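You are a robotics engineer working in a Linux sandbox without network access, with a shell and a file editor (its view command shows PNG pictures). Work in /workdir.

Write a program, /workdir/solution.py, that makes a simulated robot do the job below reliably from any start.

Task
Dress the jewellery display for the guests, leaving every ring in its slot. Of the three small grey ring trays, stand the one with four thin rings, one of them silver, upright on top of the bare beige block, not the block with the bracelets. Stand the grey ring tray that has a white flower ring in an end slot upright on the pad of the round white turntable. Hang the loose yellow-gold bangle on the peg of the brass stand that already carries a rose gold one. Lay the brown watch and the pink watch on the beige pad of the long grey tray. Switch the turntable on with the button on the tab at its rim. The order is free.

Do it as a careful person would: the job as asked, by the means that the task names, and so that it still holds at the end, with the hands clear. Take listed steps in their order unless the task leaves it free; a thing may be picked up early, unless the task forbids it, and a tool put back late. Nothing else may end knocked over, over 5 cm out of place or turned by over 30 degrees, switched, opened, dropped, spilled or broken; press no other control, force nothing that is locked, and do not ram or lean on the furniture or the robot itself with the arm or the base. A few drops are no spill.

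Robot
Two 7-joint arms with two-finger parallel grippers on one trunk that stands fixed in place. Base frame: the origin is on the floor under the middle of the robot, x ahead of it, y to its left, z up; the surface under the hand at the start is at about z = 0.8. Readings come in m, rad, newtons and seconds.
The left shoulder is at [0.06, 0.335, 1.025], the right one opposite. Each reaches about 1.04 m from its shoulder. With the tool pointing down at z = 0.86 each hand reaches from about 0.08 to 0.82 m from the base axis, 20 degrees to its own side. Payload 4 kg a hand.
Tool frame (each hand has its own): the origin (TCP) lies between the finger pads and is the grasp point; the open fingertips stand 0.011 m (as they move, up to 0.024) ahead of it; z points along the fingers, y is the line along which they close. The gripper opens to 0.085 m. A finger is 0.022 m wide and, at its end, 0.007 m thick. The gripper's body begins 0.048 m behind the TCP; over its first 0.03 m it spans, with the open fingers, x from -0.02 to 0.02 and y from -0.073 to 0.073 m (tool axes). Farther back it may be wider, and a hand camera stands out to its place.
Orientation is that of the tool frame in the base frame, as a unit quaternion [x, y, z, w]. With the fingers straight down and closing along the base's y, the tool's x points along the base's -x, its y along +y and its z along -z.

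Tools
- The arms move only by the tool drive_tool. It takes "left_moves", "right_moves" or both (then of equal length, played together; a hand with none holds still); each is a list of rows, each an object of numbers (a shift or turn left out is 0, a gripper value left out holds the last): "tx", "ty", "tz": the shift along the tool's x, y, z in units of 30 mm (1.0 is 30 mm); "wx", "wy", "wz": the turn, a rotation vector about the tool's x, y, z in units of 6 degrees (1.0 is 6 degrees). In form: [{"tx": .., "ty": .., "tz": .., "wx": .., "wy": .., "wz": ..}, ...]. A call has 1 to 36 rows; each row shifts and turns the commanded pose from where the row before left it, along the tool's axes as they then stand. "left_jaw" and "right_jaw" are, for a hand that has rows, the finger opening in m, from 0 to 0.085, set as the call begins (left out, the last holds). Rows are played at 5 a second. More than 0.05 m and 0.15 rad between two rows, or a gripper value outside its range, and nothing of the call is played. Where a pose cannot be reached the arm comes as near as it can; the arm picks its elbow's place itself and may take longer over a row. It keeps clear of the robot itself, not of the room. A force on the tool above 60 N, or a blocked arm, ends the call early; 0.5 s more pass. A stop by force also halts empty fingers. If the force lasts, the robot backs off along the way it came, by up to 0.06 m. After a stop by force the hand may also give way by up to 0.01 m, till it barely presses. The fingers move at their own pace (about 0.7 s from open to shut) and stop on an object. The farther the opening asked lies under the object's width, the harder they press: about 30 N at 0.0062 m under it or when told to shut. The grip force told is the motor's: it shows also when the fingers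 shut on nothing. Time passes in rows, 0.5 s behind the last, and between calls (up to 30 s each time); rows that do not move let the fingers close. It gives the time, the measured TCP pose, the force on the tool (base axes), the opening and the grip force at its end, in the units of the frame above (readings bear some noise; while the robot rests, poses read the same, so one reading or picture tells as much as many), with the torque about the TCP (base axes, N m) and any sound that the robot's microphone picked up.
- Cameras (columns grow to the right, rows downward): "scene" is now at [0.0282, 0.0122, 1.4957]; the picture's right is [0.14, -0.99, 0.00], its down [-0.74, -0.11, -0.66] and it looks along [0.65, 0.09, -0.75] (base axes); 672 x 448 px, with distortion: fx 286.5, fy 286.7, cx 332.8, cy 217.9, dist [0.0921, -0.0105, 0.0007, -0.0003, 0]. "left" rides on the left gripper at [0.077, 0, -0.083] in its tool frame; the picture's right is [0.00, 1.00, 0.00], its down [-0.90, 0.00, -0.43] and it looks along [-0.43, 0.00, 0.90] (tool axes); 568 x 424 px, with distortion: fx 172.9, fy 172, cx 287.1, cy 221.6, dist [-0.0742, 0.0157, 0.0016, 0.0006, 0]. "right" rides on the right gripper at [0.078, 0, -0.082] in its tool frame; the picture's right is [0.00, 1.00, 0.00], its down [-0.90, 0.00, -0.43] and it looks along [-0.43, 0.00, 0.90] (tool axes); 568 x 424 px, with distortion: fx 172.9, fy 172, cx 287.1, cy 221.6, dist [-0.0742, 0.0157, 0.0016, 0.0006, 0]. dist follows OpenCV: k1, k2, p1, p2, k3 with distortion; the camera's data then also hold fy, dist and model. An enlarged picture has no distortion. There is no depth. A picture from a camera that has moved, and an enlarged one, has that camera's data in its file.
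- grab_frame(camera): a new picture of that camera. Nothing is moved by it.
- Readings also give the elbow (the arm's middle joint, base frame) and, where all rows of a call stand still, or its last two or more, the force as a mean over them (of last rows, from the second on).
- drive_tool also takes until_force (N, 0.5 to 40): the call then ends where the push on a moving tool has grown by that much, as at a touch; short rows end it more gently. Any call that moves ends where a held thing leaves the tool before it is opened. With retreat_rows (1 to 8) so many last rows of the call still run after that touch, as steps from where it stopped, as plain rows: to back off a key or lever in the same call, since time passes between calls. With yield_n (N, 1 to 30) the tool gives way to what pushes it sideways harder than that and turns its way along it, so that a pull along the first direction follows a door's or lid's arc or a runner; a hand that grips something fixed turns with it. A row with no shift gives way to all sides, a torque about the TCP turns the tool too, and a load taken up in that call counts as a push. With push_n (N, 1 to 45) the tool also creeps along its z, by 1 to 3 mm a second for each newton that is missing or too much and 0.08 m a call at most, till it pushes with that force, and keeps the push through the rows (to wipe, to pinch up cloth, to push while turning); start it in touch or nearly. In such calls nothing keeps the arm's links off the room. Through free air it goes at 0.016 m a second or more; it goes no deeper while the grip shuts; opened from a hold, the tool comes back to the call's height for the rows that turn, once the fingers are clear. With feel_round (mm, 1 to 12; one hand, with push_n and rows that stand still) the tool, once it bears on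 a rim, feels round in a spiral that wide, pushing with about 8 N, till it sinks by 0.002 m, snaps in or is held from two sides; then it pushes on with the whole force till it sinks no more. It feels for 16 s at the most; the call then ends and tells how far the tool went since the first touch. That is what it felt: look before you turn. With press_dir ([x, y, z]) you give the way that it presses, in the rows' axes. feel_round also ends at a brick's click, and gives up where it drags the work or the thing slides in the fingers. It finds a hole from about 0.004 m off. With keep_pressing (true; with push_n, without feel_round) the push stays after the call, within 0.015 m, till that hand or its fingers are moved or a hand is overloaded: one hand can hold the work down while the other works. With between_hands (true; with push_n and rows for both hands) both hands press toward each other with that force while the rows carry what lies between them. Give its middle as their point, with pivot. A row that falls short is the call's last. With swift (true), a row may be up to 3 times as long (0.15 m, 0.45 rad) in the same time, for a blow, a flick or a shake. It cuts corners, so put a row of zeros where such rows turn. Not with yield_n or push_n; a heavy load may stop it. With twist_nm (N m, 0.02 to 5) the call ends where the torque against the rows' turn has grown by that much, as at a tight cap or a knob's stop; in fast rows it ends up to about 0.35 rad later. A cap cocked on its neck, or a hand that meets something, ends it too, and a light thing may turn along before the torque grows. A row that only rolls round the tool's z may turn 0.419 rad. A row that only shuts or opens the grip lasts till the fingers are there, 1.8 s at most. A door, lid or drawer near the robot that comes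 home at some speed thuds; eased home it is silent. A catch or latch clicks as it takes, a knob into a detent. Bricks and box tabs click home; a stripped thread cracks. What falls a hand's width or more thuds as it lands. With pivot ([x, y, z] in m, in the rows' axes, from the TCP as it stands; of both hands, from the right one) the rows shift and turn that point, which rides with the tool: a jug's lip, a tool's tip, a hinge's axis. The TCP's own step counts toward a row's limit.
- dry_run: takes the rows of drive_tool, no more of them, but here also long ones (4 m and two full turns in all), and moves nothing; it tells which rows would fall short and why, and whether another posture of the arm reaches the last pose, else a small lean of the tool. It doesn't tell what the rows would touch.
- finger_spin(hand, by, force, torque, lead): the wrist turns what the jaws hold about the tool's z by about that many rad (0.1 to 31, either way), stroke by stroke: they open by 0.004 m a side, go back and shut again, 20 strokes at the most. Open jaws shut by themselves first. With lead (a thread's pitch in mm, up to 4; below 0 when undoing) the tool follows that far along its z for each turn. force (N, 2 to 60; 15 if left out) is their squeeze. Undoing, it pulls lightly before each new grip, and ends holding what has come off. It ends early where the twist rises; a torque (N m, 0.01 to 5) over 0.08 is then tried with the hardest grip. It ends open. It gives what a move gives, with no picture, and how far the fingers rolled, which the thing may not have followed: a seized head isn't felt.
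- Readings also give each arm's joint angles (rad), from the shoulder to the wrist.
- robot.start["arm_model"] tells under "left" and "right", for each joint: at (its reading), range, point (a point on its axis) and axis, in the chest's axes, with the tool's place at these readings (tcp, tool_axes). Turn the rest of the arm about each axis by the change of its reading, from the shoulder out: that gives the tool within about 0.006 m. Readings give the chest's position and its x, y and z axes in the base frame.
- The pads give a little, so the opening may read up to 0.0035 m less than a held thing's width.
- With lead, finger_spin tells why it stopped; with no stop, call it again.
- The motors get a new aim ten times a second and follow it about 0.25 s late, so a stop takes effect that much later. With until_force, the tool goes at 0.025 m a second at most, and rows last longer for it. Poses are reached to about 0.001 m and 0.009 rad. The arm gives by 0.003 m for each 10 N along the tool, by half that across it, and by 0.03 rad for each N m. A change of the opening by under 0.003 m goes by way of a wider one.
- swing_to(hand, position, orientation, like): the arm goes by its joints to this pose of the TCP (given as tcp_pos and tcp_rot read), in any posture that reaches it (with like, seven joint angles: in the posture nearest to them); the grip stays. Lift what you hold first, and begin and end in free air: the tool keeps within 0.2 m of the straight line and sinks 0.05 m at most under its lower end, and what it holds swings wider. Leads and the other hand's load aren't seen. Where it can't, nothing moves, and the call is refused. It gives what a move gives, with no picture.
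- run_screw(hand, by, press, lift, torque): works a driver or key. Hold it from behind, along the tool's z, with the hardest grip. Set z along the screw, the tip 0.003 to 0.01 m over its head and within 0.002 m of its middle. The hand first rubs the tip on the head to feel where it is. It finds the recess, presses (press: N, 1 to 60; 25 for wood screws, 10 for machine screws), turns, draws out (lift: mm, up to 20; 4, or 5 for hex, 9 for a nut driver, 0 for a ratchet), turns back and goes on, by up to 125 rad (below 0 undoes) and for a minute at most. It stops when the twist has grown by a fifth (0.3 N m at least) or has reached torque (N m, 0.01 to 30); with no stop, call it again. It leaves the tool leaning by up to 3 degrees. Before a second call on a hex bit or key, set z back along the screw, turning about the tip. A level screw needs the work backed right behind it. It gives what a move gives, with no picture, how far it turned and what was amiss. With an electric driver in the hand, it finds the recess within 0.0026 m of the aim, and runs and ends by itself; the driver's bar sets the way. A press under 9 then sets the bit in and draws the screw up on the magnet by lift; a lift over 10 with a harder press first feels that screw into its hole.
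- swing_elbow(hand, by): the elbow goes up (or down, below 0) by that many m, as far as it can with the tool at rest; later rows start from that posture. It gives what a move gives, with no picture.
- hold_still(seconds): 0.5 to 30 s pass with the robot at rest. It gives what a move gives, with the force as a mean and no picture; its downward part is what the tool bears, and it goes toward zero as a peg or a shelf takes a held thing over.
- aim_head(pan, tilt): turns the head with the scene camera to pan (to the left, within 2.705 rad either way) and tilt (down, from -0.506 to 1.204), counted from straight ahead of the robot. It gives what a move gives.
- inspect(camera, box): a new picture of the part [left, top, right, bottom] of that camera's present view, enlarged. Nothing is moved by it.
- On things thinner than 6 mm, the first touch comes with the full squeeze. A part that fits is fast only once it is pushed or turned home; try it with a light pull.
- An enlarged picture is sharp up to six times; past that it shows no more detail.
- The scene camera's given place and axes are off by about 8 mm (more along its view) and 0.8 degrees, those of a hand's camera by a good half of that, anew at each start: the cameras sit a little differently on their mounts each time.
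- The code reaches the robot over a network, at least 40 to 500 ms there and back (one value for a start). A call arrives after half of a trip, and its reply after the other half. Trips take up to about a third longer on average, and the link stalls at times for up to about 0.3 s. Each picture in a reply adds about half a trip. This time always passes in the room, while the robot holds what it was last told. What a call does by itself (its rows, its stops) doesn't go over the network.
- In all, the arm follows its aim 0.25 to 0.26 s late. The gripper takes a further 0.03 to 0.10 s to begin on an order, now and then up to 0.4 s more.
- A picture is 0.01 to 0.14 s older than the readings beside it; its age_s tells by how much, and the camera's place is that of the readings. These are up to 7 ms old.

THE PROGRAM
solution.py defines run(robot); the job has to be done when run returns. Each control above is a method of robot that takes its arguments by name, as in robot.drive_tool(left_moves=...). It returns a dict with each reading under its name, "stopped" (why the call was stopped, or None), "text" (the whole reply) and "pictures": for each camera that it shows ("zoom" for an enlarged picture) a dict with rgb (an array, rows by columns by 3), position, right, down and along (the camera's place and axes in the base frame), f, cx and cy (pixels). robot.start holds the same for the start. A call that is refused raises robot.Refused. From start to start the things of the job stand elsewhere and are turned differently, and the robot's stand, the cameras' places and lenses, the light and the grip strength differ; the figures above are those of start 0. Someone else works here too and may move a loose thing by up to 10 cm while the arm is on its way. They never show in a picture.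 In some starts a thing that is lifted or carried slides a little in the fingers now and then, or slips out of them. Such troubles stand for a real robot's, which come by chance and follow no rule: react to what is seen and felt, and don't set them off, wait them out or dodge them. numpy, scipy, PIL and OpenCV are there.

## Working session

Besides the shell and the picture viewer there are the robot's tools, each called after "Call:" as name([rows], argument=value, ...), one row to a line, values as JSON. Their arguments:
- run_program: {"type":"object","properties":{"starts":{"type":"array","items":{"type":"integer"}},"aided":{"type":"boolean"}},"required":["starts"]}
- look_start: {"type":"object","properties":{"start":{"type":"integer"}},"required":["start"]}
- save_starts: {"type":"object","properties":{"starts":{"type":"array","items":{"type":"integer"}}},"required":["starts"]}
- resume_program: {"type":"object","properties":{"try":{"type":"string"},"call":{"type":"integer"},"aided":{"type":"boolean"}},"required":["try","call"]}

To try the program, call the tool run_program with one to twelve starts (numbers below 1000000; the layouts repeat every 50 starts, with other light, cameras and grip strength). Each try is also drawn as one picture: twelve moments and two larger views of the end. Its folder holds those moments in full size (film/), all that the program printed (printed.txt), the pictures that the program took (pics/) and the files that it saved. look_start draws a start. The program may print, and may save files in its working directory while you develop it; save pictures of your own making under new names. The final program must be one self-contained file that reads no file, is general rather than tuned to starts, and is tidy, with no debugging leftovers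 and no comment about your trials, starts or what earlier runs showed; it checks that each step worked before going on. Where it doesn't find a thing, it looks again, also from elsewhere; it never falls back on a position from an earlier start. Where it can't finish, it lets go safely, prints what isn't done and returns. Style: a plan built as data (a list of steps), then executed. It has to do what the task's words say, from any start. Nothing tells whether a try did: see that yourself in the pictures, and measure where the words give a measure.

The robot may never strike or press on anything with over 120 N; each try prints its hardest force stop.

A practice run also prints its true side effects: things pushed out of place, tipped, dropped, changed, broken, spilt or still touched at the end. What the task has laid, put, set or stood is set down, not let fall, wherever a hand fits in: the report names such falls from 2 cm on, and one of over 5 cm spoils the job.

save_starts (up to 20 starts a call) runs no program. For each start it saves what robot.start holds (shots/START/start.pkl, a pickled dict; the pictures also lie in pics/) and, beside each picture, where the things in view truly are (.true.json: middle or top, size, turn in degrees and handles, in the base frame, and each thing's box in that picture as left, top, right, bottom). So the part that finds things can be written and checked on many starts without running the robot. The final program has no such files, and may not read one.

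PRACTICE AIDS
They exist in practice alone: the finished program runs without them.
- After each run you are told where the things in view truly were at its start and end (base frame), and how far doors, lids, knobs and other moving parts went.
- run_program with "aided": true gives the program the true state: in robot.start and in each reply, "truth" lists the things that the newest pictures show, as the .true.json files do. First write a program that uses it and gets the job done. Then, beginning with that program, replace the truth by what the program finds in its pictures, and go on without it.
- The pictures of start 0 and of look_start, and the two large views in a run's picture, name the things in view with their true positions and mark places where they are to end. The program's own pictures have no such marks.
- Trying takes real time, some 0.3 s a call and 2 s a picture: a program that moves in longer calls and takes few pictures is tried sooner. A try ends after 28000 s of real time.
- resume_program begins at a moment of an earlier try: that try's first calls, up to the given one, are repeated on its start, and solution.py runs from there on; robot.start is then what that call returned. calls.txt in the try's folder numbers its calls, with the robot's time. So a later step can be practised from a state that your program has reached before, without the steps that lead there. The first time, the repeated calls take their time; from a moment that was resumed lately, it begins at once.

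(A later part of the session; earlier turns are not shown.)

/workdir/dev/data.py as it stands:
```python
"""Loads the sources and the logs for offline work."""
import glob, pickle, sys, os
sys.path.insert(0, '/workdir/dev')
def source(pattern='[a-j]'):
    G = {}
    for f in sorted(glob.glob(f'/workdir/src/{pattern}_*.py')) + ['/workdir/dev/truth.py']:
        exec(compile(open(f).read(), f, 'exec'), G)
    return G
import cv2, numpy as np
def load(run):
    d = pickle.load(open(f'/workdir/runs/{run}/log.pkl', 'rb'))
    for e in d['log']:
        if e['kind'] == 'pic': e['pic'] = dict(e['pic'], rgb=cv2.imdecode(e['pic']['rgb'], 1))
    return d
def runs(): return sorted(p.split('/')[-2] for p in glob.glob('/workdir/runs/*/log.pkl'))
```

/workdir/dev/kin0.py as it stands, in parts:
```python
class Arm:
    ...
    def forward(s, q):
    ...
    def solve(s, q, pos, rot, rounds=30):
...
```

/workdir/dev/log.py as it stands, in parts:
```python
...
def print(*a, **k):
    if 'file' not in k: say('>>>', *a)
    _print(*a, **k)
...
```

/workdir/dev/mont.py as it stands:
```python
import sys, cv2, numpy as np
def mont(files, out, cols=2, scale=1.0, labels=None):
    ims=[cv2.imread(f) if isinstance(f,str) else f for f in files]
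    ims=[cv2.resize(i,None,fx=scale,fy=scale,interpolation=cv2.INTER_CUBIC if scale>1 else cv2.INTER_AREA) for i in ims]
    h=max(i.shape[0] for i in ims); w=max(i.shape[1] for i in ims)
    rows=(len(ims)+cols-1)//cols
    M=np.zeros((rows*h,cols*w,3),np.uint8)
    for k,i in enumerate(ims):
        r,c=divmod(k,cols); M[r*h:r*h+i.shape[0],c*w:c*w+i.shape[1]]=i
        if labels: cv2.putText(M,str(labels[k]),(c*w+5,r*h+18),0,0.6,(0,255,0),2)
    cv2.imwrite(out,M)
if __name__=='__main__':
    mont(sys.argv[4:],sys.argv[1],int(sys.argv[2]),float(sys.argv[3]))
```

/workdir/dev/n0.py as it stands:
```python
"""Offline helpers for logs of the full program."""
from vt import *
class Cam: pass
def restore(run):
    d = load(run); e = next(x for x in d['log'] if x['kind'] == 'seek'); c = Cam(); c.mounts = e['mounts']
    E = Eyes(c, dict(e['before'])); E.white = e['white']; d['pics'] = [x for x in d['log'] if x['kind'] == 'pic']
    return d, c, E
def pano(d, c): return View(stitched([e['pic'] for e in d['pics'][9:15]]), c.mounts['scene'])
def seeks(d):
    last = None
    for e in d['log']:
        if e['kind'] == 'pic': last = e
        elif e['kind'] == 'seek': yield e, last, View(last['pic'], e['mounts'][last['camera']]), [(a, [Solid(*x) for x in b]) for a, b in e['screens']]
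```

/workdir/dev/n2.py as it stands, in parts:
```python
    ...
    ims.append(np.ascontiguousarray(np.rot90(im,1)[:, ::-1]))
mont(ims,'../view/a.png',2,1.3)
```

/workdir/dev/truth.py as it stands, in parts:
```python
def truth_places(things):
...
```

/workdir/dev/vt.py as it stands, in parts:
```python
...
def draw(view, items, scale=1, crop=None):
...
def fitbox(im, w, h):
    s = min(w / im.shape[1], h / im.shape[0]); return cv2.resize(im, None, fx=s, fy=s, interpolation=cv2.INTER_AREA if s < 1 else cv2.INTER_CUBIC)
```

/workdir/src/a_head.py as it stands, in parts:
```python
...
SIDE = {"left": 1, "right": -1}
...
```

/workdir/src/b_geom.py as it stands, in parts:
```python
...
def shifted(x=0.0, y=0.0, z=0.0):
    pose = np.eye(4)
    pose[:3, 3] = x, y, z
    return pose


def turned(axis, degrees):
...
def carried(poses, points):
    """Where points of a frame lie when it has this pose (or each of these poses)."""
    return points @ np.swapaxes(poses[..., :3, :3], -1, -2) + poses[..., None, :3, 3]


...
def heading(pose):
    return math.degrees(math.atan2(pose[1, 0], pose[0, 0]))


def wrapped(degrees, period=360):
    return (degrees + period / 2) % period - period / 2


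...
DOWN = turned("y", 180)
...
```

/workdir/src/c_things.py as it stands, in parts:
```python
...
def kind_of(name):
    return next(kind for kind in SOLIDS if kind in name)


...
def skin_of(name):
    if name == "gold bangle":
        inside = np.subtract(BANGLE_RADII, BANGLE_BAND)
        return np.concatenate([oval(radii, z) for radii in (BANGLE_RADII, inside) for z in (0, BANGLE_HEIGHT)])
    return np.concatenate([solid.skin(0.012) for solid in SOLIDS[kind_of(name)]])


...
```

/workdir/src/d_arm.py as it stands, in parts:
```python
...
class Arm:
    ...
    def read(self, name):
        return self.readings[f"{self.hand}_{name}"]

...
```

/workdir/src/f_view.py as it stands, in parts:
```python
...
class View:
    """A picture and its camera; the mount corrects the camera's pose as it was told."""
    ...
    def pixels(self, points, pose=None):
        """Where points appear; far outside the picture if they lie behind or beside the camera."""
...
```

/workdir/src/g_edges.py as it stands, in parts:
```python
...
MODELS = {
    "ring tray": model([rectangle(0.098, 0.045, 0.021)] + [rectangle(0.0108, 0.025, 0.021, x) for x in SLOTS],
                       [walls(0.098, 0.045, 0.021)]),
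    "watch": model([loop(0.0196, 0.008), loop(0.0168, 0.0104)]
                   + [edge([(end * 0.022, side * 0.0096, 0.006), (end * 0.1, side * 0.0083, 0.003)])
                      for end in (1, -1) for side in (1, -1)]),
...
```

```bash
cd /workdir/dev && python3 - <<'E'
from vt import *
import pickle
Rot=Rotation
K={'np':np,'Rot':Rotation}; exec(open('kin0.py').read(),K)
np.set_printoptions(precision=2, suppress=True, linewidth=150)
for s in range(20):
    st=pickle.load(open(f'../shots/{s}/start.pkl','rb'))
    print(s,*[np.array(st[h+'_joint angles']) for h in SIDE])
st=pickle.load(open(f'../shots/0/start.pkl','rb'))
for h in SIDE:
    a=K['Arm'](st,h); rest=shifted(0.33, 0.58 * SIDE[h], 1.13) @ turned("z", 180) @ DOWN
    for q0 in ([-0.9,0.3,-0.3,1.4,0,1.5,0.3],[-1.2,0.3,-0.6,1.4,0,1.5,0.3],[-1.6,0.3,-1,1.4,0,1.5,0.3]):
        q,e=a.solve([q0],rest[None,:3,3],rest[None,:3,:3]); print(h,q,e,a.forward(q)[2][0,3])
E
grep -h "joint" ../runs/00[2-5]*/printed.txt | head -5
```

```text
0 [ 0.06  0.13 -0.29  1.44  0.04  1.58  2.79] [-0.08  0.24 -0.64  1.3   0.14  1.65  2.61]
1 [ 0.1   0.36 -0.57  1.45  0.2   1.39  2.46] [-0.65  0.48 -1.23  1.48  0.45  1.5   2.57]
2 [-0.04  0.27 -0.65  1.28  0.16  1.64  2.57] [ 0.57  0.12 -0.04  1.4   0.01  1.63  2.53]
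3 [-0.38  0.36 -1.11  1.44  0.32  1.53  2.43] [-0.18  0.28 -0.79  1.43  0.2   1.51  2.54]
4 [ 0.09  0.36 -0.58  1.46  0.2   1.38  2.47] [-0.33  0.23 -0.87  1.38  0.17  1.61  2.62]
5 [ 2.2  -0.55  1.29  1.63  0.53  1.66  2.25] [-0.03  0.25 -0.59  1.31  0.14  1.63  2.6 ]
6 [-0.24  0.47 -0.79  1.4   0.33  1.41  2.59] [-0.01  0.25 -0.57  1.29  0.13  1.64  2.61]
7 [ 0.48  0.43 -0.22  1.    0.09  1.72  2.47] [-0.72  0.53 -1.39  1.43  0.52  1.6   2.52]
8 [ 0.48  0.43 -0.21  1.01  0.09  1.71  2.48] [-0.93  0.57 -1.59  1.51  0.57  1.63  2.52]
9 [ 2.23 -0.7   1.46  1.66  0.7   1.57  2.35] [ 0.21  0.34 -0.43  1.34  0.14  1.49  2.5 ]
10 [ 0.57  0.43 -0.08  0.96  0.04  1.75  2.51] [-0.61  0.5  -1.23  1.45  0.47  1.51  2.54]
11 [ 0.09  0.39 -0.63  1.44  0.23  1.39  2.42] [ 2.   -0.46  1.22  1.58  0.43  1.72  2.4 ]
12 [ 0.15  0.29 -0.42  1.42  0.12  1.45  2.57] [-0.8   0.36 -1.51  1.48  0.37  1.63  2.46]
13 [ 0.29  0.36 -0.38  1.21  0.13  1.6   2.49] [-0.57  0.3  -1.2   1.45  0.28  1.58  2.53]
14 [ 0.62  0.14 -0.02  1.36  0.    1.63  2.51] [ 2.15 -0.49  1.28  1.53  0.48  1.74  2.33]
15 [ 0.18  0.32 -0.45  1.31  0.14  1.53  2.52] [-0.46  0.31 -1.09  1.53  0.28  1.46  2.5 ]
16 [-0.41  0.16 -0.83  1.48  0.12  1.55  2.73] [ 0.    0.28 -0.59  1.32  0.15  1.59  2.57]
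17 [ 0.1   0.39 -0.62  1.44  0.23  1.38  2.42] [ 0.66  0.46  1.27  1.52 -0.44  1.48 -2.53]
18 [-0.03  0.29 -0.61  1.52  0.17  1.38  2.55] [-0.53  0.53 -1.2   1.4   0.49  1.53  2.5 ]
19 [ 0.24  0.36 -0.42  1.3   0.15  1.51  2.49] [ 2.06 -0.61  1.41  1.62  0.6   1.62  2.49]
left [[-1.02  0.14 -0.33  1.44  0.05  1.56  0.7 ]] [0.] [0.09 0.38 1.44]
left [[-1.27  0.17 -0.64  1.43  0.1   1.57  0.64]] [0.] [0.07 0.4  1.44]
left [[-1.55  0.25 -1.04  1.43  0.22  1.59  0.52]] [0.] [0.05 0.43 1.43]
right [[-1.02  0.14 -0.33  1.44  0.05  1.56  0.7 ]] [0.] [ 0.09 -0.38  1.44]
right [[-1.27  0.17 -0.64  1.43  0.1   1.57  0.64]] [0.] [ 0.07 -0.4   1.44]
right [[-1.55  0.25 -1.04  1.43  0.22  1.59  0.52]] [0.] [ 0.05 -0.43  1.43]
dict_keys(['stopped', 'text', 'time', 'left_tcp_pos', 'left_tcp_rot', 'left_force', 'left_ft_torque', 'left_finger_gap', 'left_grasp_force', 'left_joint angles', 'left_elbow', 'right_tcp_pos', 'right_tcp_rot', 'right_force', 'right_ft_torque', 'right_finger_gap', 'right_grasp_force', 'right_joint angles', 'right_elbow', 'chest position', 'chest axes', 'head pan, tilt', 'truth', 'pictures', 'arm_model']) [{'name': 'knot ring tray', 'centre': [0.733, -0.055, 0.811], 'size': [0.045, 0.098, 0.021], 'yaw': 66.0, 'tilt': 0, 'foot_top_z': [0.801, 0.822]}, {'name': 'small block top', 'top': [0.37, 0.029, 0.852], 'size': [0.07, 0.07], 'yaw': -11.0}]
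dict_keys(['stopped', 'text', 'time', 'left_tcp_pos', 'left_tcp_rot', 'left_force', 'left_ft_torque', 'left_finger_gap', 'left_grasp_force', 'left_joint angles', 'left_elbow', 'right_tcp_pos', 'right_tcp_rot', 'right_force', 'right_ft_torque', 'right_finger_gap', 'right_grasp_force', 'right_joint angles', 'right_elbow', "left joints allow a turn about the tool's z of", 'chest position', 'chest axes', 'head pan, tilt', 'truth', 'pictures'])
left_joint angles: [-1.494, 0.803, -1.906, 1.271, 0.853, 2.018, 3.058]
right_joint angles: [-0.325, 0.229, -0.869, 1.377, 0.175, 1.614, 2.618]
left joints allow a turn about the tool's z of: [0.0, -6.283]
```

```bash
cd /workdir && for s in 2 4 7; do echo "## $s"; awk '/== step tell apart/{t=1} t' runs/009_start$s/trace.txt | grep -vE "seek .* ok( \[[^B]*| )$" | grep -v "no way in reach" | cut -c1-150 | uniq -f1 | sed -n 1,75p; done
```

```text
## 2
 150.2 == step tell apart grey ring trays True call 56 real 392
 159.1 choose brown watch left g32 w56 lean 10/15
 186.2 picked 0.0395 call 73
 186.2 choose brown watch left g32 w56 lean 10/15
 207.8 let go call 84
 209.9 == step lay brown watch True call 86 real 520
 217.6 choose pink watch left g36 w400 lean 10/10
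 244.4 picked 0.0396 call 103
 244.4 choose pink watch left g36 w400 lean 10/10
 258.2 choose pink watch left g36 w420 lean 10/10
 271.1 let go call 115
 274.8 == step lay pink watch True call 119 real 642
 283.7 choose gold bangle right g27 w170 lean 30/43
 329.0 stop call 136 right None [0.4193, -0.3374, 0.828] [0.6, -0.7, 0.9] 0.0564 stopped in row 4 (right hand): the held thing left the tool; the comm
 333.3 let go call 138
 333.3 >>> Trouble with 'hang the gold bangle': the gold bangle has slipped out of the fingers.
 342.2 TRUTH moved gold bangle [ 0.416 -0.337  0.803] [ 0.42  -0.33   0.803]
 342.2 choose gold bangle right g27 w170 lean 30/43
 396.6 picked 0.0645 call 156
 396.6 choose gold bangle right g27 w170 lean 30/43
 396.6 no route right [ 0.423 -0.332  0.834] [ 0.873 -0.263  0.957]
 414.1 choose gold bangle right g27 w170 lean 30/43
 424.6 stop call 163 right 3.0 [0.8508, -0.2677, 0.9551] [-0.2, -0.2, 0.4] 0.0559 stopped in row 18 (right hand): the held thing left the tool; the co
 428.7 let go call 165
 428.7 >>> Trouble with 'hang the gold bangle': the gold bangle has slipped out of the fingers.
 441.4 == step hang gold bangle False call 179 real 1001
 441.4 choose thin ring tray left g8 w0 lean 10/10
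 497.2 picked 0.044 call 194
 497.2 choose thin ring tray left g8 w0 lean 10/10
 513.3 stop call 202 left 2.0 [0.3477, 0.0883, 0.8802] [-0.2, -0.1, 0.8] 0.044 stopped in row 13 (left hand): the force on the tool changed by as much
 517.6 let go call 204
 521.0 == step stand thin ring tray True call 208 real 1123
 529.2 choose flower ring tray right g2 w0 lean 0/0
 558.2 picked 0.0444 call 226
 558.2 choose flower ring tray right g2 w0 lean 0/0
 573.0 stop call 234 right 2.0 [0.3674, -0.1239, 0.8619] [0.2, -0.2, 0.0] 0.0444 stopped in row 14 (right hand): the force on the tool changed by as m
 577.3 let go call 236
 580.6 == step stand flower ring tray True call 240 real 1241
 588.7 == step lay brown watch True call 244 real 1254
 588.7 == step lay pink watch True call 246 real 1260
 588.7 == step hang gold bangle False call 260 real 1328
 588.7 == step stand thin ring tray True call 262 real 1335
 588.7 == step stand flower ring tray True call 264 real 1341
 637.1 spin 2.39
 648.6 stop call 276 right 5.0 [0.2856, -0.1477, 0.84] [0.6, 0.0, 0.7] 0.0001 stopped in row 16 (right hand): the force on the tool changed by as much
 656.1 TRUTH moved shell ring tray [ 0.367 -0.122  0.845] [ 0.367 -0.13   0.845]
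 659.5 TRUTH moved shell ring tray [ 0.368 -0.129  0.845] [ 0.37  -0.125  0.845]
 659.5 spin 76.31
 659.5 == step switch on turntable True call 285 real 1404
 666.9 == step clear hands True call 287 real 1416
 666.9 >>> Not done: hang the gold bangle.
## 4
 161.1 == step tell apart grey ring trays True call 54 real 391
 170.9 choose brown watch left g56 w20 lean 30/30
 199.9 picked 0.0397 call 72
 199.9 choose brown watch left g56 w20 lean 30/30
 225.3 let go call 83
 227.7 == step lay brown watch True call 85 real 532
 238.4 choose pink watch left g2 w428 lean 0/4
 265.1 TRUTH moved pink watch [0.281 0.206 0.805] [0.271 0.129 0.805]
 269.9 choose pink watch left g2 w428 lean 0/4
 296.5 picked 0.0401 call 115
 296.5 choose pink watch left g2 w428 lean 0/4
 322.8 let go call 126
 327.8 == step lay pink watch True call 130 real 695
 336.3 choose gold bangle right g2 w0 lean 40/50
 367.2 picked 0.0544 call 147
 367.2 choose gold bangle right g2 w0 lean 40/50
 396.3 let go call 158
 400.7 == step hang gold bangle True call 162 real 816
 408.9 choose thin ring tray right g8 w0 lean 10/10
 441.6 picked 0.0445 call 180
 441.6 choose thin ring tray right g8 w0 lean 10/10
 472.6 let go call 192
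 476.8 == step stand thin ring tray True call 196 real 971
 485.7 choose flower ring tray right g2 w0 lean 0/0
 518.9 picked 0.0438 call 213
 518.9 choose flower ring tray right g2 w0 lean 0/0
 540.4 stop call 221 right 2.0 [0.3989, -0.1988, 0.8614] [0.1, -1.0, -0.6] 0.0438 stopped in row 14 (right hand): the force on the tool changed by as 
 545.2 let go call 223
 549.2 == step stand flower ring tray True call 227 real 1120
 556.7 == step lay brown watch True call 231 real 1135
 556.7 == step lay pink watch True call 233 real 1141
 556.7 == step hang gold bangle True call 235 real 1148
 556.7 == step stand thin ring tray True call 237 real 1155
 556.7 == step stand flower ring tray True call 239 real 1161
 585.2 spin 1.36
 598.0 stop call 251 right 5.0 [0.3734, -0.2783, 0.8402] [0.1, -0.5, 0.5] 0.0002 stopped in row 16 (right hand): the force on the tool changed by as m
 610.7 spin 62.01
 610.7 == step switch on turntable True call 260 real 1232
 619.0 == step clear hands True call 262 real 1247
## 7
 137.6 == step tell apart grey ring trays True call 54 real 363
 145.9 choose brown watch left g56 w84 lean 30/36
 171.1 picked 0.0397 call 71
 171.1 choose brown watch left g56 w84 lean 30/36
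 177.6 stop call 73 left None [0.5781, 0.3669, 0.844] [-1.0, 1.1, -0.4] 0.0335 stopped in row 8 (left hand): the held thing left the tool; the command
 181.5 let go call 75
 181.5 >>> Trouble with 'lay the brown watch': the brown watch has slipped out of the fingers.
 187.7 TRUTH moved brown watch [0.517 0.381 0.805] [0.532 0.352 0.805]
 187.7 choose brown watch left g56 w84 lean 30/36
 210.6 picked 0.0392 call 93
 210.6 choose brown watch left g56 w84 lean 30/36
 233.3 let go call 103
 236.6 == step lay brown watch True call 107 real 585
 245.9 choose pink watch left g56 w400 lean 30/30
 260.4 TRUTH moved pink watch [0.349 0.275 0.805] [0.302 0.253 0.805]
 260.4 choose pink watch left g56 w400 lean 30/30
 284.3 picked 0.0393 call 132
 284.3 choose pink watch left g56 w400 lean 30/30
 300.4 stop call 138 left None [0.8278, 0.2265, 0.8771] [-0.3, 0.0, 0.2] 0.0314 stopped in row 3 (left hand): the held thing left the tool; the comman
 304.6 let go call 140
 304.6 >>> Trouble with 'lay the pink watch': the pink watch has slipped out of the fingers.
 314.6 choose pink watch left g62 w400 lean 40/40
 340.7 picked 0.0394 call 159
 340.7 choose pink watch left g62 w400 lean 40/40
 343.5 stop call 161 left None [0.7509, 0.283, 0.8758] [0.7, 0.4, 0.4] 0.0308 stopped in row 7 (left hand): the held thing left the tool; the commande
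 347.5 let go call 163
 347.5 >>> Trouble with 'lay the pink watch': the pink watch has slipped out of the fingers.
 357.4 seek pink watch scene pic 53 MISS [-10.4  30.3  -0.5] 14 BIG
 366.7 seek pink watch left pic 54 MISS [-10.4  30.3  -0.5] 14 BIG
 385.3 choose pink watch left g52 w484 lean 10/18
 415.9 seek pink watch scene pic 62 MISS [ 0.6  0.5 -0.5] 0
 438.1 choose pink watch left g62 w476 lean 20/24
 459.5 choose pink watch left g52 w512 lean 10/22
 476.1 == step lay pink watch False call 220 real 1000
 487.9 choose gold bangle right g2 w0 lean 40/50
 514.0 picked 0.0541 call 238
 514.0 choose gold bangle right g2 w0 lean 40/50
 538.3 let go call 247
 541.5 == step hang gold bangle True call 251 real 1115
 548.3 choose thin ring tray left g8 w0 lean 10/10
 574.3 picked 0.0444 call 269
 574.3 choose thin ring tray left g8 w0 lean 10/10
 594.2 let go call 280
 597.6 == step stand thin ring tray True call 284 real 1236
 606.5 choose flower ring tray right g28 w0 lean 30/30
 631.7 picked 0.0444 call 301
 631.7 choose flower ring tray right g28 w0 lean 30/30
 648.4 stop call 309 right 2.0 [0.4364, -0.2452, 0.8716] [0.2, 0.2, 0.6] 0.0444 stopped in row 9 (right hand): the force on the tool changed by as muc
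 652.6 let go call 311
 656.3 == step stand flower ring tray True call 315 real 1354
 664.4 == step lay brown watch True call 319 real 1367
 664.4 seek pink watch scene pic 97 MISS [ 0.8  0.8 -0.5] 0
 681.5 choose pink watch left g52 w484 lean 10/18
 708.0 seek pink watch scene pic 107 ok [ 3.6 10.1 -0.5] -3 BIG
 708.0 seek pink watch scene pic 109 ok [ 5.7 16.5 -0.5] -3 BIG
 708.0 seek pink watch scene pic 111 ok [ 7.3 22.2 -0.5] -2 BIG
 708.0 seek pink watch scene pic 113 MISS [ 7.3 22.2 -0.5] -2 BIG
 726.0 == step lay pink watch False call 354 real 1477
 735.8 == step hang gold bangle True call 358 real 1493
 735.8 == step stand thin ring tray True call 360 real 1499
 735.8 == step stand flower ring tray True call 362 real 1505
 753.1 spin 2.53
 763.3 stop call 374 right 5.0 [0.3975, -0.3105, 0.8401] [0.2, 0.1, 1.0] 0.0 stopped in row 13 (right hand): the force on the tool changed by as much 
 773.3 spin 45.24
 773.3 == step switch on turntable True call 383 real 1565
 780.6 == step clear hands True call 385 real 1581
 780.6 >>> Not done: lay the pink watch.
```

```bash
cd /workdir/dev && cat > n3.py <<'E'
"""n3.py run name [from to]: crops of every picture in which a thing was sought."""
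from n0 import *
d,c,E=restore(sys.argv[1]); name=sys.argv[2]; t0,t1=(float(x) for x in sys.argv[3:5]) if len(sys.argv)>3 else (0,1e9)
ims=[]
for e,p,view,sc in seeks(d):
    if name in e['name'] and t0<=p['state']['time']<=t1 and e['name'] in e['places']:
        n=e['name']; pose=e['places'][n]; px=view.pixels(carried(pose,skin_of(n))); m=(px.min(0)+px.max(0))/2; h=max(np.ptp(px,axis=0).max()*0.8,40)
        im=draw(view,[(pose,MODELS[kind_of(n)].edges,sc,(0,0,255))] if len(sys.argv)>5 else [],2)
        a=np.clip(2*(m-h),0,None).astype(int); b=(2*(m+h)).astype(int); im=fitbox(im[a[1]:b[1],a[0]:b[0]],380,330)
        cv2.putText(im,f"{p['state']['time']:.0f} {p['camera']} {e['result']}",(3,14),0,0.5,(255,0,0),1); ims.append(im)
mont(ims,'../view/a.png',4)
E
export OMP_NUM_THREADS=1 OPENBLAS_NUM_THREADS=1 && python3 n3.py 009_start4 flower 100 600
```

```text
(no output)
```

View /workdir/view/a.png

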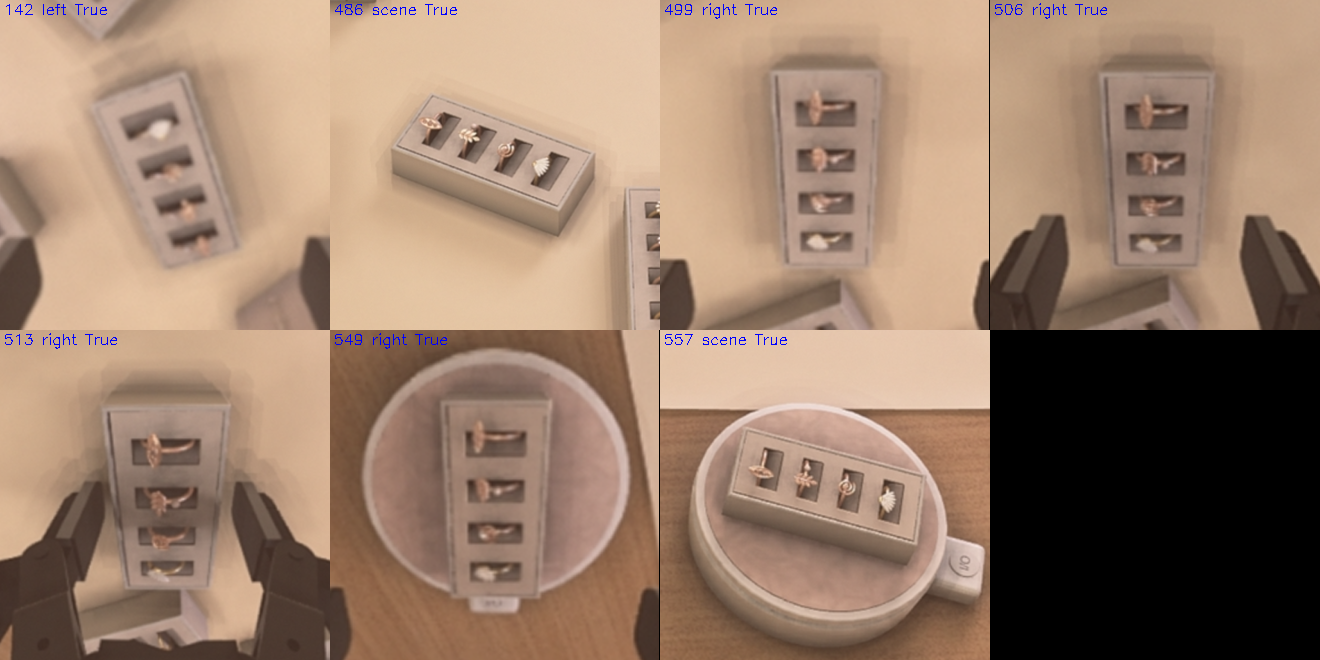

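```bash
cd /workdir/dev && ls ../runs/009_start4/film ../runs/009_start4/ && python3 - <<'E'
from n0 import *
d,c,E=restore('009_start4')
for p in d['pics']:
    t=p['state']['time']
    L=[(x['name'],x.get('centre'),x.get('yaw'),x.get('tilt')) for x in p['truth'] or [] if x['name'].endswith(' ring') and any(k in x['name'] for k in ('sprig','marq','shell','swirl','spiral'))]
    if L and (t>470 or t<150): print(t,p['camera'],L)
ims=[]
for p in d['pics'][-5:]:
    v=View(p['pic'],c.mounts[p['camera']]); px=v.pixels(np.array([[0.399,-0.2,0.84]]))[0].astype(int)
    ims.append(fitbox(v.rgb[max(px[1]-70,0):px[1]+70,max(px[0]-90,0):px[0]+90,::-1],440,340))
mont(ims,'../view/a.png',3)
E
```

```text
../runs/009_start4/:
calls.txt
film
film.png
log.pkl
pics
printed.txt
solution.py
trace.txt

../runs/009_start4/film:
00_0s.png
01_33s.png
02_58s.png
03_106s.png
04_142s.png
05_173s.png
06_223s.png
07_270s.png
08_344s.png
09_433s.png
10_514s.png
11_619s.png
121.2 right [('white shell ring', [0.606, -0.011, 0.819], 154.0, 1)]
121.2 right [('white shell ring', [0.606, -0.011, 0.819], 154.0, 1)]
141.5 left [('rose gold spiral ring', [0.616, 0.007, 0.819], 154.0, 1), ('pearl sprig ring', [0.625, 0.026, 0.82], 154.0, 1), ('white shell ring', [0.606, -0.011, 0.819], 154.0, 1), ('rose gold marquise ring', [0.635, 0.046, 0.82], 154.0, 0)]
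141.5 left [('rose gold spiral ring', [0.616, 0.007, 0.819], 154.0, 1), ('pearl sprig ring', [0.625, 0.026, 0.82], 154.0, 1), ('white shell ring', [0.606, -0.011, 0.819], 154.0, 1), ('rose gold marquise ring', [0.635, 0.046, 0.82], 154.0, 0)]
499.4 right [('rose gold spiral ring', [0.616, 0.007, 0.819], 154.0, 1), ('pearl sprig ring', [0.625, 0.026, 0.82], 154.0, 1), ('white shell ring', [0.606, -0.011, 0.819], 154.0, 1), ('rose gold marquise ring', [0.635, 0.046, 0.82], 154.0, 0)]
505.6 right [('rose gold spiral ring', [0.616, 0.007, 0.819], 154.0, 1), ('pearl sprig ring', [0.625, 0.026, 0.82], 154.0, 1), ('white shell ring', [0.606, -0.011, 0.819], 154.0, 1), ('rose gold marquise ring', [0.635, 0.046, 0.82], 154.0, 0)]
513.4 right [('rose gold spiral ring', [0.616, 0.007, 0.819], 154.0, 1), ('pearl sprig ring', [0.625, 0.026, 0.82], 154.0, 1), ('white shell ring', [0.606, -0.011, 0.819], 154.0, 1), ('rose gold marquise ring', [0.635, 0.046, 0.82], 154.0, 0)]
529.2 right [('rose gold spiral ring', [0.326, -0.267, 0.897], 162.0, 4), ('pearl sprig ring', [0.332, -0.247, 0.898], 161.0, 12), ('white shell ring', [0.318, -0.286, 0.897], 162.0, 4), ('rose gold marquise ring', [0.339, -0.225, 0.898], 162.0, 18)]
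549.2 right [('rose gold spiral ring', [0.397, -0.207, 0.853], 162.0, 4), ('pearl sprig ring', [0.404, -0.187, 0.854], 161.0, 15), ('white shell ring', [0.389, -0.226, 0.853], 162.0, 4), ('rose gold marquise ring', [0.41, -0.165, 0.854], 162.0, 19)]
579.9 right [('white shell ring', [0.389, -0.226, 0.853], 162.0, 4), ('rose gold spiral ring', [0.397, -0.207, 0.853], 162.0, 4), ('pearl sprig ring', [0.404, -0.187, 0.854], 161.0, 15), ('rose gold marquise ring', [0.41, -0.165, 0.854], 162.0, 19)]
579.9 right [('white shell ring', [0.389, -0.226, 0.853], 162.0, 4), ('rose gold spiral ring', [0.397, -0.207, 0.853], 162.0, 4), ('pearl sprig ring', [0.404, -0.187, 0.854], 161.0, 15), ('rose gold marquise ring', [0.41, -0.165, 0.854], 162.0, 19)]
585.2 right [('white shell ring', [0.389, -0.226, 0.853], 162.0, 4), ('rose gold spiral ring', [0.397, -0.207, 0.853], 162.0, 4), ('pearl sprig ring', [0.404, -0.187, 0.854], 161.0, 15), ('rose gold marquise ring', [0.41, -0.165, 0.854], 162.0, 19)]
606.2 right [('rose gold marquise ring', [0.421, -0.227, 0.854], 38.0, 20), ('pearl sprig ring', [0.407, -0.21, 0.854], 38.0, 15), ('rose gold spiral ring', [0.394, -0.193, 0.853], 38.0, 4), ('white shell ring', [0.382, -0.176, 0.853], 38.0, 4)]
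606.2 right [('pearl sprig ring', [0.41, -0.207, 0.854], 56.0, 15), ('rose gold marquise ring', [0.428, -0.219, 0.854], 56.0, 20), ('rose gold spiral ring', [0.392, -0.195, 0.853], 56.0, 4), ('white shell ring', [0.376, -0.182, 0.853], 56.0, 4)]
610.7 right [('white shell ring', [0.382, -0.222, 0.853], 145.0, 4), ('rose gold spiral ring', [0.395, -0.206, 0.853], 145.0, 4), ('pearl sprig ring', [0.407, -0.189, 0.854], 145.0, 15), ('rose gold marquise ring', [0.42, -0.17, 0.854], 145.0, 20)]
```

View /workdir/view/a.png

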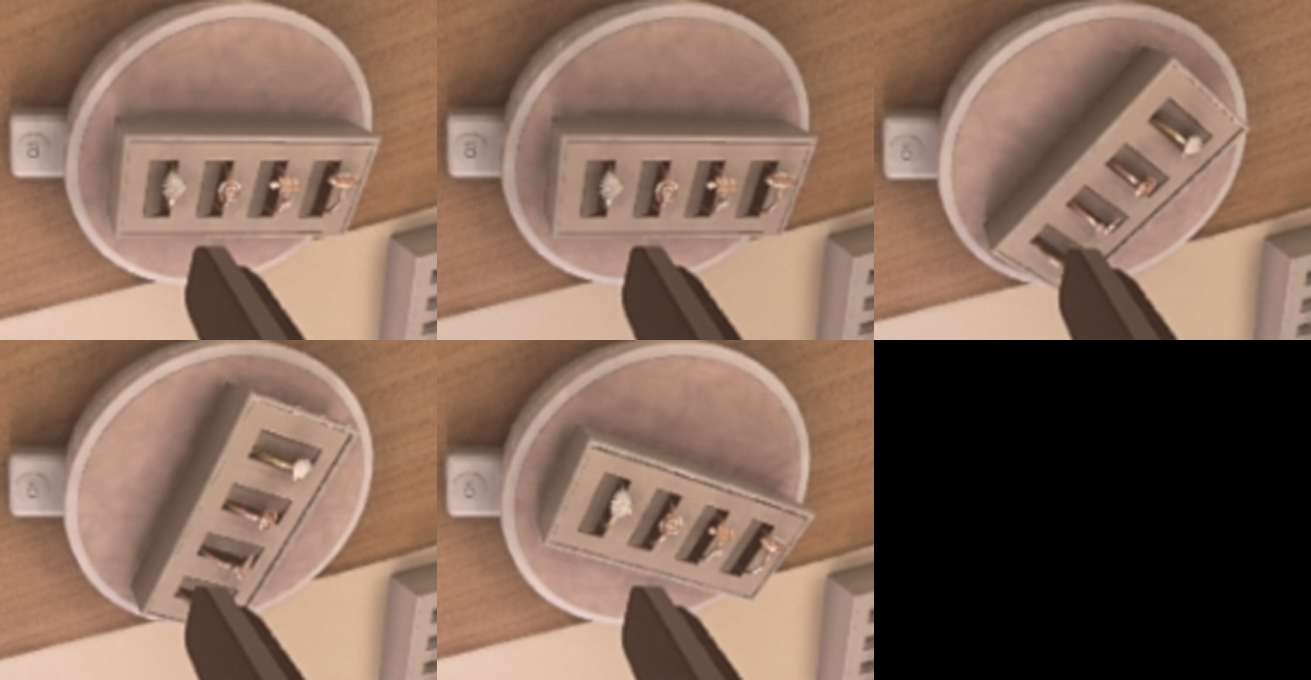

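```bash
cd /workdir/dev && cat > n4.py <<'E'
"""n4.py runs...: how far the rings have rolled, over time."""
import pickle,sys
for r in sys.argv[1:]:
    d=pickle.load(open(f'/workdir/runs/{r}/log.pkl','rb')); last={}; out=[]
    for p in d['log']:
        if p['kind']!='pic': continue
        ch=[]
        for x in p['truth'] or []:
            if x['name'].endswith(' ring'):
                n=x['name'].split()[-2]; t=x.get('tilt',0)
                if abs(t-last.get(x['name'],0))>=3: ch.append(f"{n}{t}"); last[x['name']]=t
        if ch: out.append(f"{p['state']['time']:.0f}:"+','.join(ch))
    print(r,' '.join(out))
E
python3 n4.py $(cd ../runs; ls -d 00[5-9]*)
```

```text
Traceback (most recent call last):
  File "/workdir/dev/n4.py", line 4, in <module>
    d=pickle.load(open(f'/workdir/runs/{r}/log.pkl','rb')); last={}; out=[]
                  ~~~~^^^^^^^^^^^^^^^^^^^^^^^^^^^^^^^^^^^
FileNotFoundError: [Errno 2] No such file or directory: '/workdir/runs/005_start0/log.pkl'
```

```bash
cd /workdir/dev && python3 n4.py $(cd ../runs; ls -d 00[6-9]*)
```

```text
006_start1 40:twist88
006_start2 42:twist88 282:spiral3,sprig3
006_start63 238:knot4 254:spiral3,sprig4,shell4 260:marquise3 276:spiral6
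006_start7 47:twist88 294:spiral4,shell3,sprig3,marquise3
007_start1 40:twist88 293:pearl3 340:sprig4,spiral4,marquise3,shell3
007_start10 8:sprig3,spiral3 242:pearl12,blossom12,knot13,knot12 260:pearl6,blossom5,knot1,knot3 286:shell3 308:marquise3
007_start11 3:shell3,spiral3 74:twist88
007_start12 250:blossom3 268:knot3,knot3 288:spiral4,sprig3,shell4
007_start14 3:sprig3,spiral3,shell3 37:twist88 233:knot5,blossom3,knot3,pearl3 270:marquise4 277:sprig6
007_start15 269:spiral3,sprig3,shell3 291:marquise3
007_start16 264:blossom3,pearl3 264:sprig3 283:knot3,knot3 305:spiral4,marquise3 312:sprig6,shell4
007_start3 3:sprig3,spiral3 280:shell3 299:marquise3
007_start5 274:knot3 293:sprig4,spiral4,shell3
007_start6 314:knot5,knot6 326:blossom3
007_start8 37:twist88 251:knot15,knot10,blossom6,pearl6 259:knot25,knot21,blossom11,pearl11 274:knot18,knot14,blossom2,pearl5 296:spiral3,sprig3 300:shell3
007_start9 332:spiral4,sprig3,shell3 339:marquise3
008_start0 409:blossom3,knot3 450:spiral4,sprig4,shell4 508:marquise4
008_start1 32:twist88 370:pearl4 447:sprig3,spiral4,marquise3,shell3
008_start6 283:twist88 427:pearl3,knot3,knot3 442:blossom4 489:spiral3,sprig4,shell3 506:spiral6
008_start8 31:twist88 385:blossom3 400:knot3,knot3 439:spiral5,sprig4,shell4,marquise3
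009_start2 66:twist88 504:blossom4,knot5,pearl3 521:knot3 563:spiral5,sprig4,shell4
009_start3 40:sprig3 112:spiral3 142:twist88 352:blossom4,knot4,pearl5,knot4 408:shell4,marquise4
009_start4 37:twist88 529:spiral4,sprig12,shell4,marquise18 549:sprig15
009_start5 216:twist88 467:knot3,knot3,blossom3,pearl3 537:sprig4,spiral4 588:marquise3,shell4 808:spiral7 953:sprig7,shell7 1174:marquise6
009_start56 350:knot4,knot4,blossom4,pearl3 409:spiral5,sprig5,shell4
009_start58 31:twist88 379:knot4,knot5,blossom7,pearl3 395:knot1 437:spiral5,sprig4,shell4,marquise4
009_start7 32:twist88 641:spiral7,shell7,sprig3,marquise5 656:sprig6
009_start9 198:twist88 418:blossom3,knot3,pearl3,knot3 656:sprig9,spiral9,marquise7,shell8 674:sprig6,spiral6,shell3,marquise4
```

```bash
cd /workdir && grep -iH "slip" runs/00[6-8]*/printed.txt | cut -c6-150; sed -n 209,224p runs/009_start4/calls.txt; sed -n 130,138p runs/009_start2/calls.txt; sed -n 155,164p runs/009_start2/calls.txt;  sed -n 131,139p runs/009_start7/calls.txt; ls runs/007_start8; cat runs/007_start8/printed.txt | tail -5
```

```text
007_start1/printed.txt:the brown watch has slipped out of the fingers 77.6
007_start1/printed.txt:the brown watch has slipped out of the fingers 111.4
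007_start10/printed.txt:the gold bangle has slipped out of the fingers 190.4
007_start6/printed.txt:the brown watch has slipped out of the fingers 74.7
007_start6/printed.txt:the thin ring tray has slipped out of the fingers 293.5
007_start9/printed.txt:the pink watch has slipped out of the fingers 126.9
008_start0/printed.txt:Trouble with 'lay the pink watch': the pink watch has slipped out of the fingers.
008_start6/printed.txt:Trouble with 'lay the pink watch': the pink watch has slipped out of the fingers.
008_start6/printed.txt:Trouble with 'lay the pink watch': the pink watch has slipped out of the fingers.
209 511.4 s drive_tool
210 513.4 s drive_tool
211 513.9 s grab_frame
212 517.1 s drive_tool
213 518.9 s drive_tool
214 522.4 s dry_run
215 529.2 s drive_tool
216 529.7 s grab_frame
217 531.1 s dry_run
218 533.5 s drive_tool
219 534.8 s drive_tool
220 536.4 s drive_tool
221 540.4 s drive_tool
222 542.4 s drive_tool
223 545.2 s drive_tool
224 545.8 s dry_run
130 318.5 s grab_frame
131 320.3 s drive_tool
132 323.4 s drive_tool
133 324.9 s drive_tool
134 325.1 s grab_frame
135 327.5 s drive_tool
136 329.0 s drive_tool
137 330.8 s drive_tool
138 333.3 s drive_tool
155 394.3 s drive_tool
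156 396.6 s drive_tool
157 406.6 s dry_run
158 414.1 s drive_tool
159 414.4 s grab_frame
160 417.3 s dry_run
161 419.5 s drive_tool
162 420.5 s drive_tool
163 424.6 s drive_tool
164 426.4 s drive_tool
131 282.9 s drive_tool
132 284.3 s drive_tool
133 287.3 s dry_run
134 292.7 s drive_tool
135 298.1 s drive_tool
136 298.3 s grab_frame
137 298.8 s dry_run
138 300.4 s drive_tool
139 302.2 s drive_tool
cal.pkl
calls.txt
film
film.png
log.pkl
mounts.pkl
pics
printed.txt
solution.py
  find gold bangle [ 0.478 -0.525  0.92 ] off [ 0.0011  0.0012 -0.0054] [86]
  held thin ring tray off [-0.0007  0.0006 -0.0069] tilt 2 want 10 dyaw -1
  held thin ring tray off [-0.     -0.0004  0.0001] tilt 7 want 0 dyaw -1
  held thin ring tray off [ 0.0005 -0.0001  0.0002] tilt 8 want 0 dyaw -1
real 661
```

```bash
cd /workdir/dev && cat > n5.py <<'E'
from n0 import *
import types
np.set_printoptions(precision=4, suppress=True, linewidth=150)
d,c,E=restore('009_start2'); S=list(seeks(d)); ims=[]
for i,(e,p,view,sc) in enumerate(S):
    t=p['state']['time']
    if 280<t<445 and (e['name']=='gold bangle' or p['camera']=='right'):
        T=truth_places(list(p['all'].values())); n=e['name']
        print(i,n,p['camera'],t,p['state']['right_tcp_pos'],p['state']['right_finger_gap'],(e['places'][n]-T[n])[:3,3],round(wrapped(heading(e['places'][n])-heading(T[n]),180)),[(x['centre'],x['yaw'],x['tilt']) for x in p['truth'] if x['name']=='gold bangle'])
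        if p['camera']=='right' and (p['state']['right_tcp_pos'][2]<0.83 or n!='gold bangle'): ims.append(view.rgb[...,::-1])
        elif p['camera']=='scene' and 425<t and len(ims)<4: ims.append(fitbox(view.rgb[...,::-1],568,424))
mont(ims,'../view/a.png',2,1.2)
E
export OMP_NUM_THREADS=1 OPENBLAS_NUM_THREADS=1 && python3 n5.py | uniq -f1 | cut -c1-200
```

```text
21 gold bangle scene 283.7 [0.3324, -0.5811, 1.1315] 0.0852 [ 0.001  -0.0001  0.0005] 0 [([0.416, -0.337, 0.803], 51.0, 0)]
22 gold bangle right 314.0 [0.4333, -0.3501, 0.893] 0.0852 [ 0.0013 -0.0004  0.0005] -3 [([0.416, -0.337, 0.803], 51.0, 0)]
23 gold bangle right 318.2 [0.4305, -0.35, 0.867] 0.0771 [ 0.0012 -0.0003  0.0005] -1 [([0.416, -0.337, 0.803], 51.0, 0)]
24 gold bangle right 324.9 [0.4194, -0.3385, 0.8219] 0.0771 [ 0.0019 -0.0004  0.0005] 2 [([0.416, -0.337, 0.803], 51.0, 0)]
26 gold bangle scene 342.2 [0.3305, -0.579, 1.1305] 0.0852 [ 0.0008 -0.0005  0.0005] -2 [([0.42, -0.33, 0.803], 51.0, 0)]
27 gold bangle right 380.0 [0.4367, -0.3434, 0.8912] 0.0852 [ 0.0014 -0.0007  0.0005] -2 [([0.42, -0.33, 0.803], 51.0, 0)]
28 gold bangle right 384.4 [0.4352, -0.3434, 0.8679] 0.0773 [ 0.0013 -0.0001  0.0005] -2 [([0.42, -0.33, 0.803], 51.0, 0)]
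29 gold bangle right 391.2 [0.4226, -0.3316, 0.822] 0.0773 [ 0.002  -0.0005  0.0005] -1 [([0.42, -0.33, 0.803], 51.0, 0)]
30 brass stand right 414.1 [0.8568, -0.219, 0.9552] 0.0645 [-0.0002  0.0003 -0.0005] 0 [([0.875, -0.219, 0.945], 102.0, 69)]
32 gold bangle scene 441.4 [0.3305, -0.5816, 1.1306] 0.0852 [-0.0001  0.0012 -0.0005] 0 [([0.905, -0.202, 0.804], -149.0, 180)]
34 gold bangle scene 441.4 [0.3305, -0.5816, 1.1306] 0.0852 [ 0.0001  0.0012 -0.0005] 0 [([0.905, -0.202, 0.804], -149.0, 180)]
36 gold bangle scene 441.4 [0.3305, -0.5816, 1.1306] 0.0852 [ 0.      0.0013 -0.0005] 0 [([0.905, -0.202, 0.804], -149.0, 180)]
38 gold bangle scene 441.4 [0.3305, -0.5816, 1.1306] 0.0852 [ 0.0004  0.0013 -0.0005] -1 [([0.905, -0.202, 0.804], -149.0, 180)]
40 gold bangle scene 441.4 [0.3305, -0.5816, 1.1306] 0.0852 [ 0.0001  0.0014 -0.0005] -1 [([0.905, -0.202, 0.804], -149.0, 180)]
```

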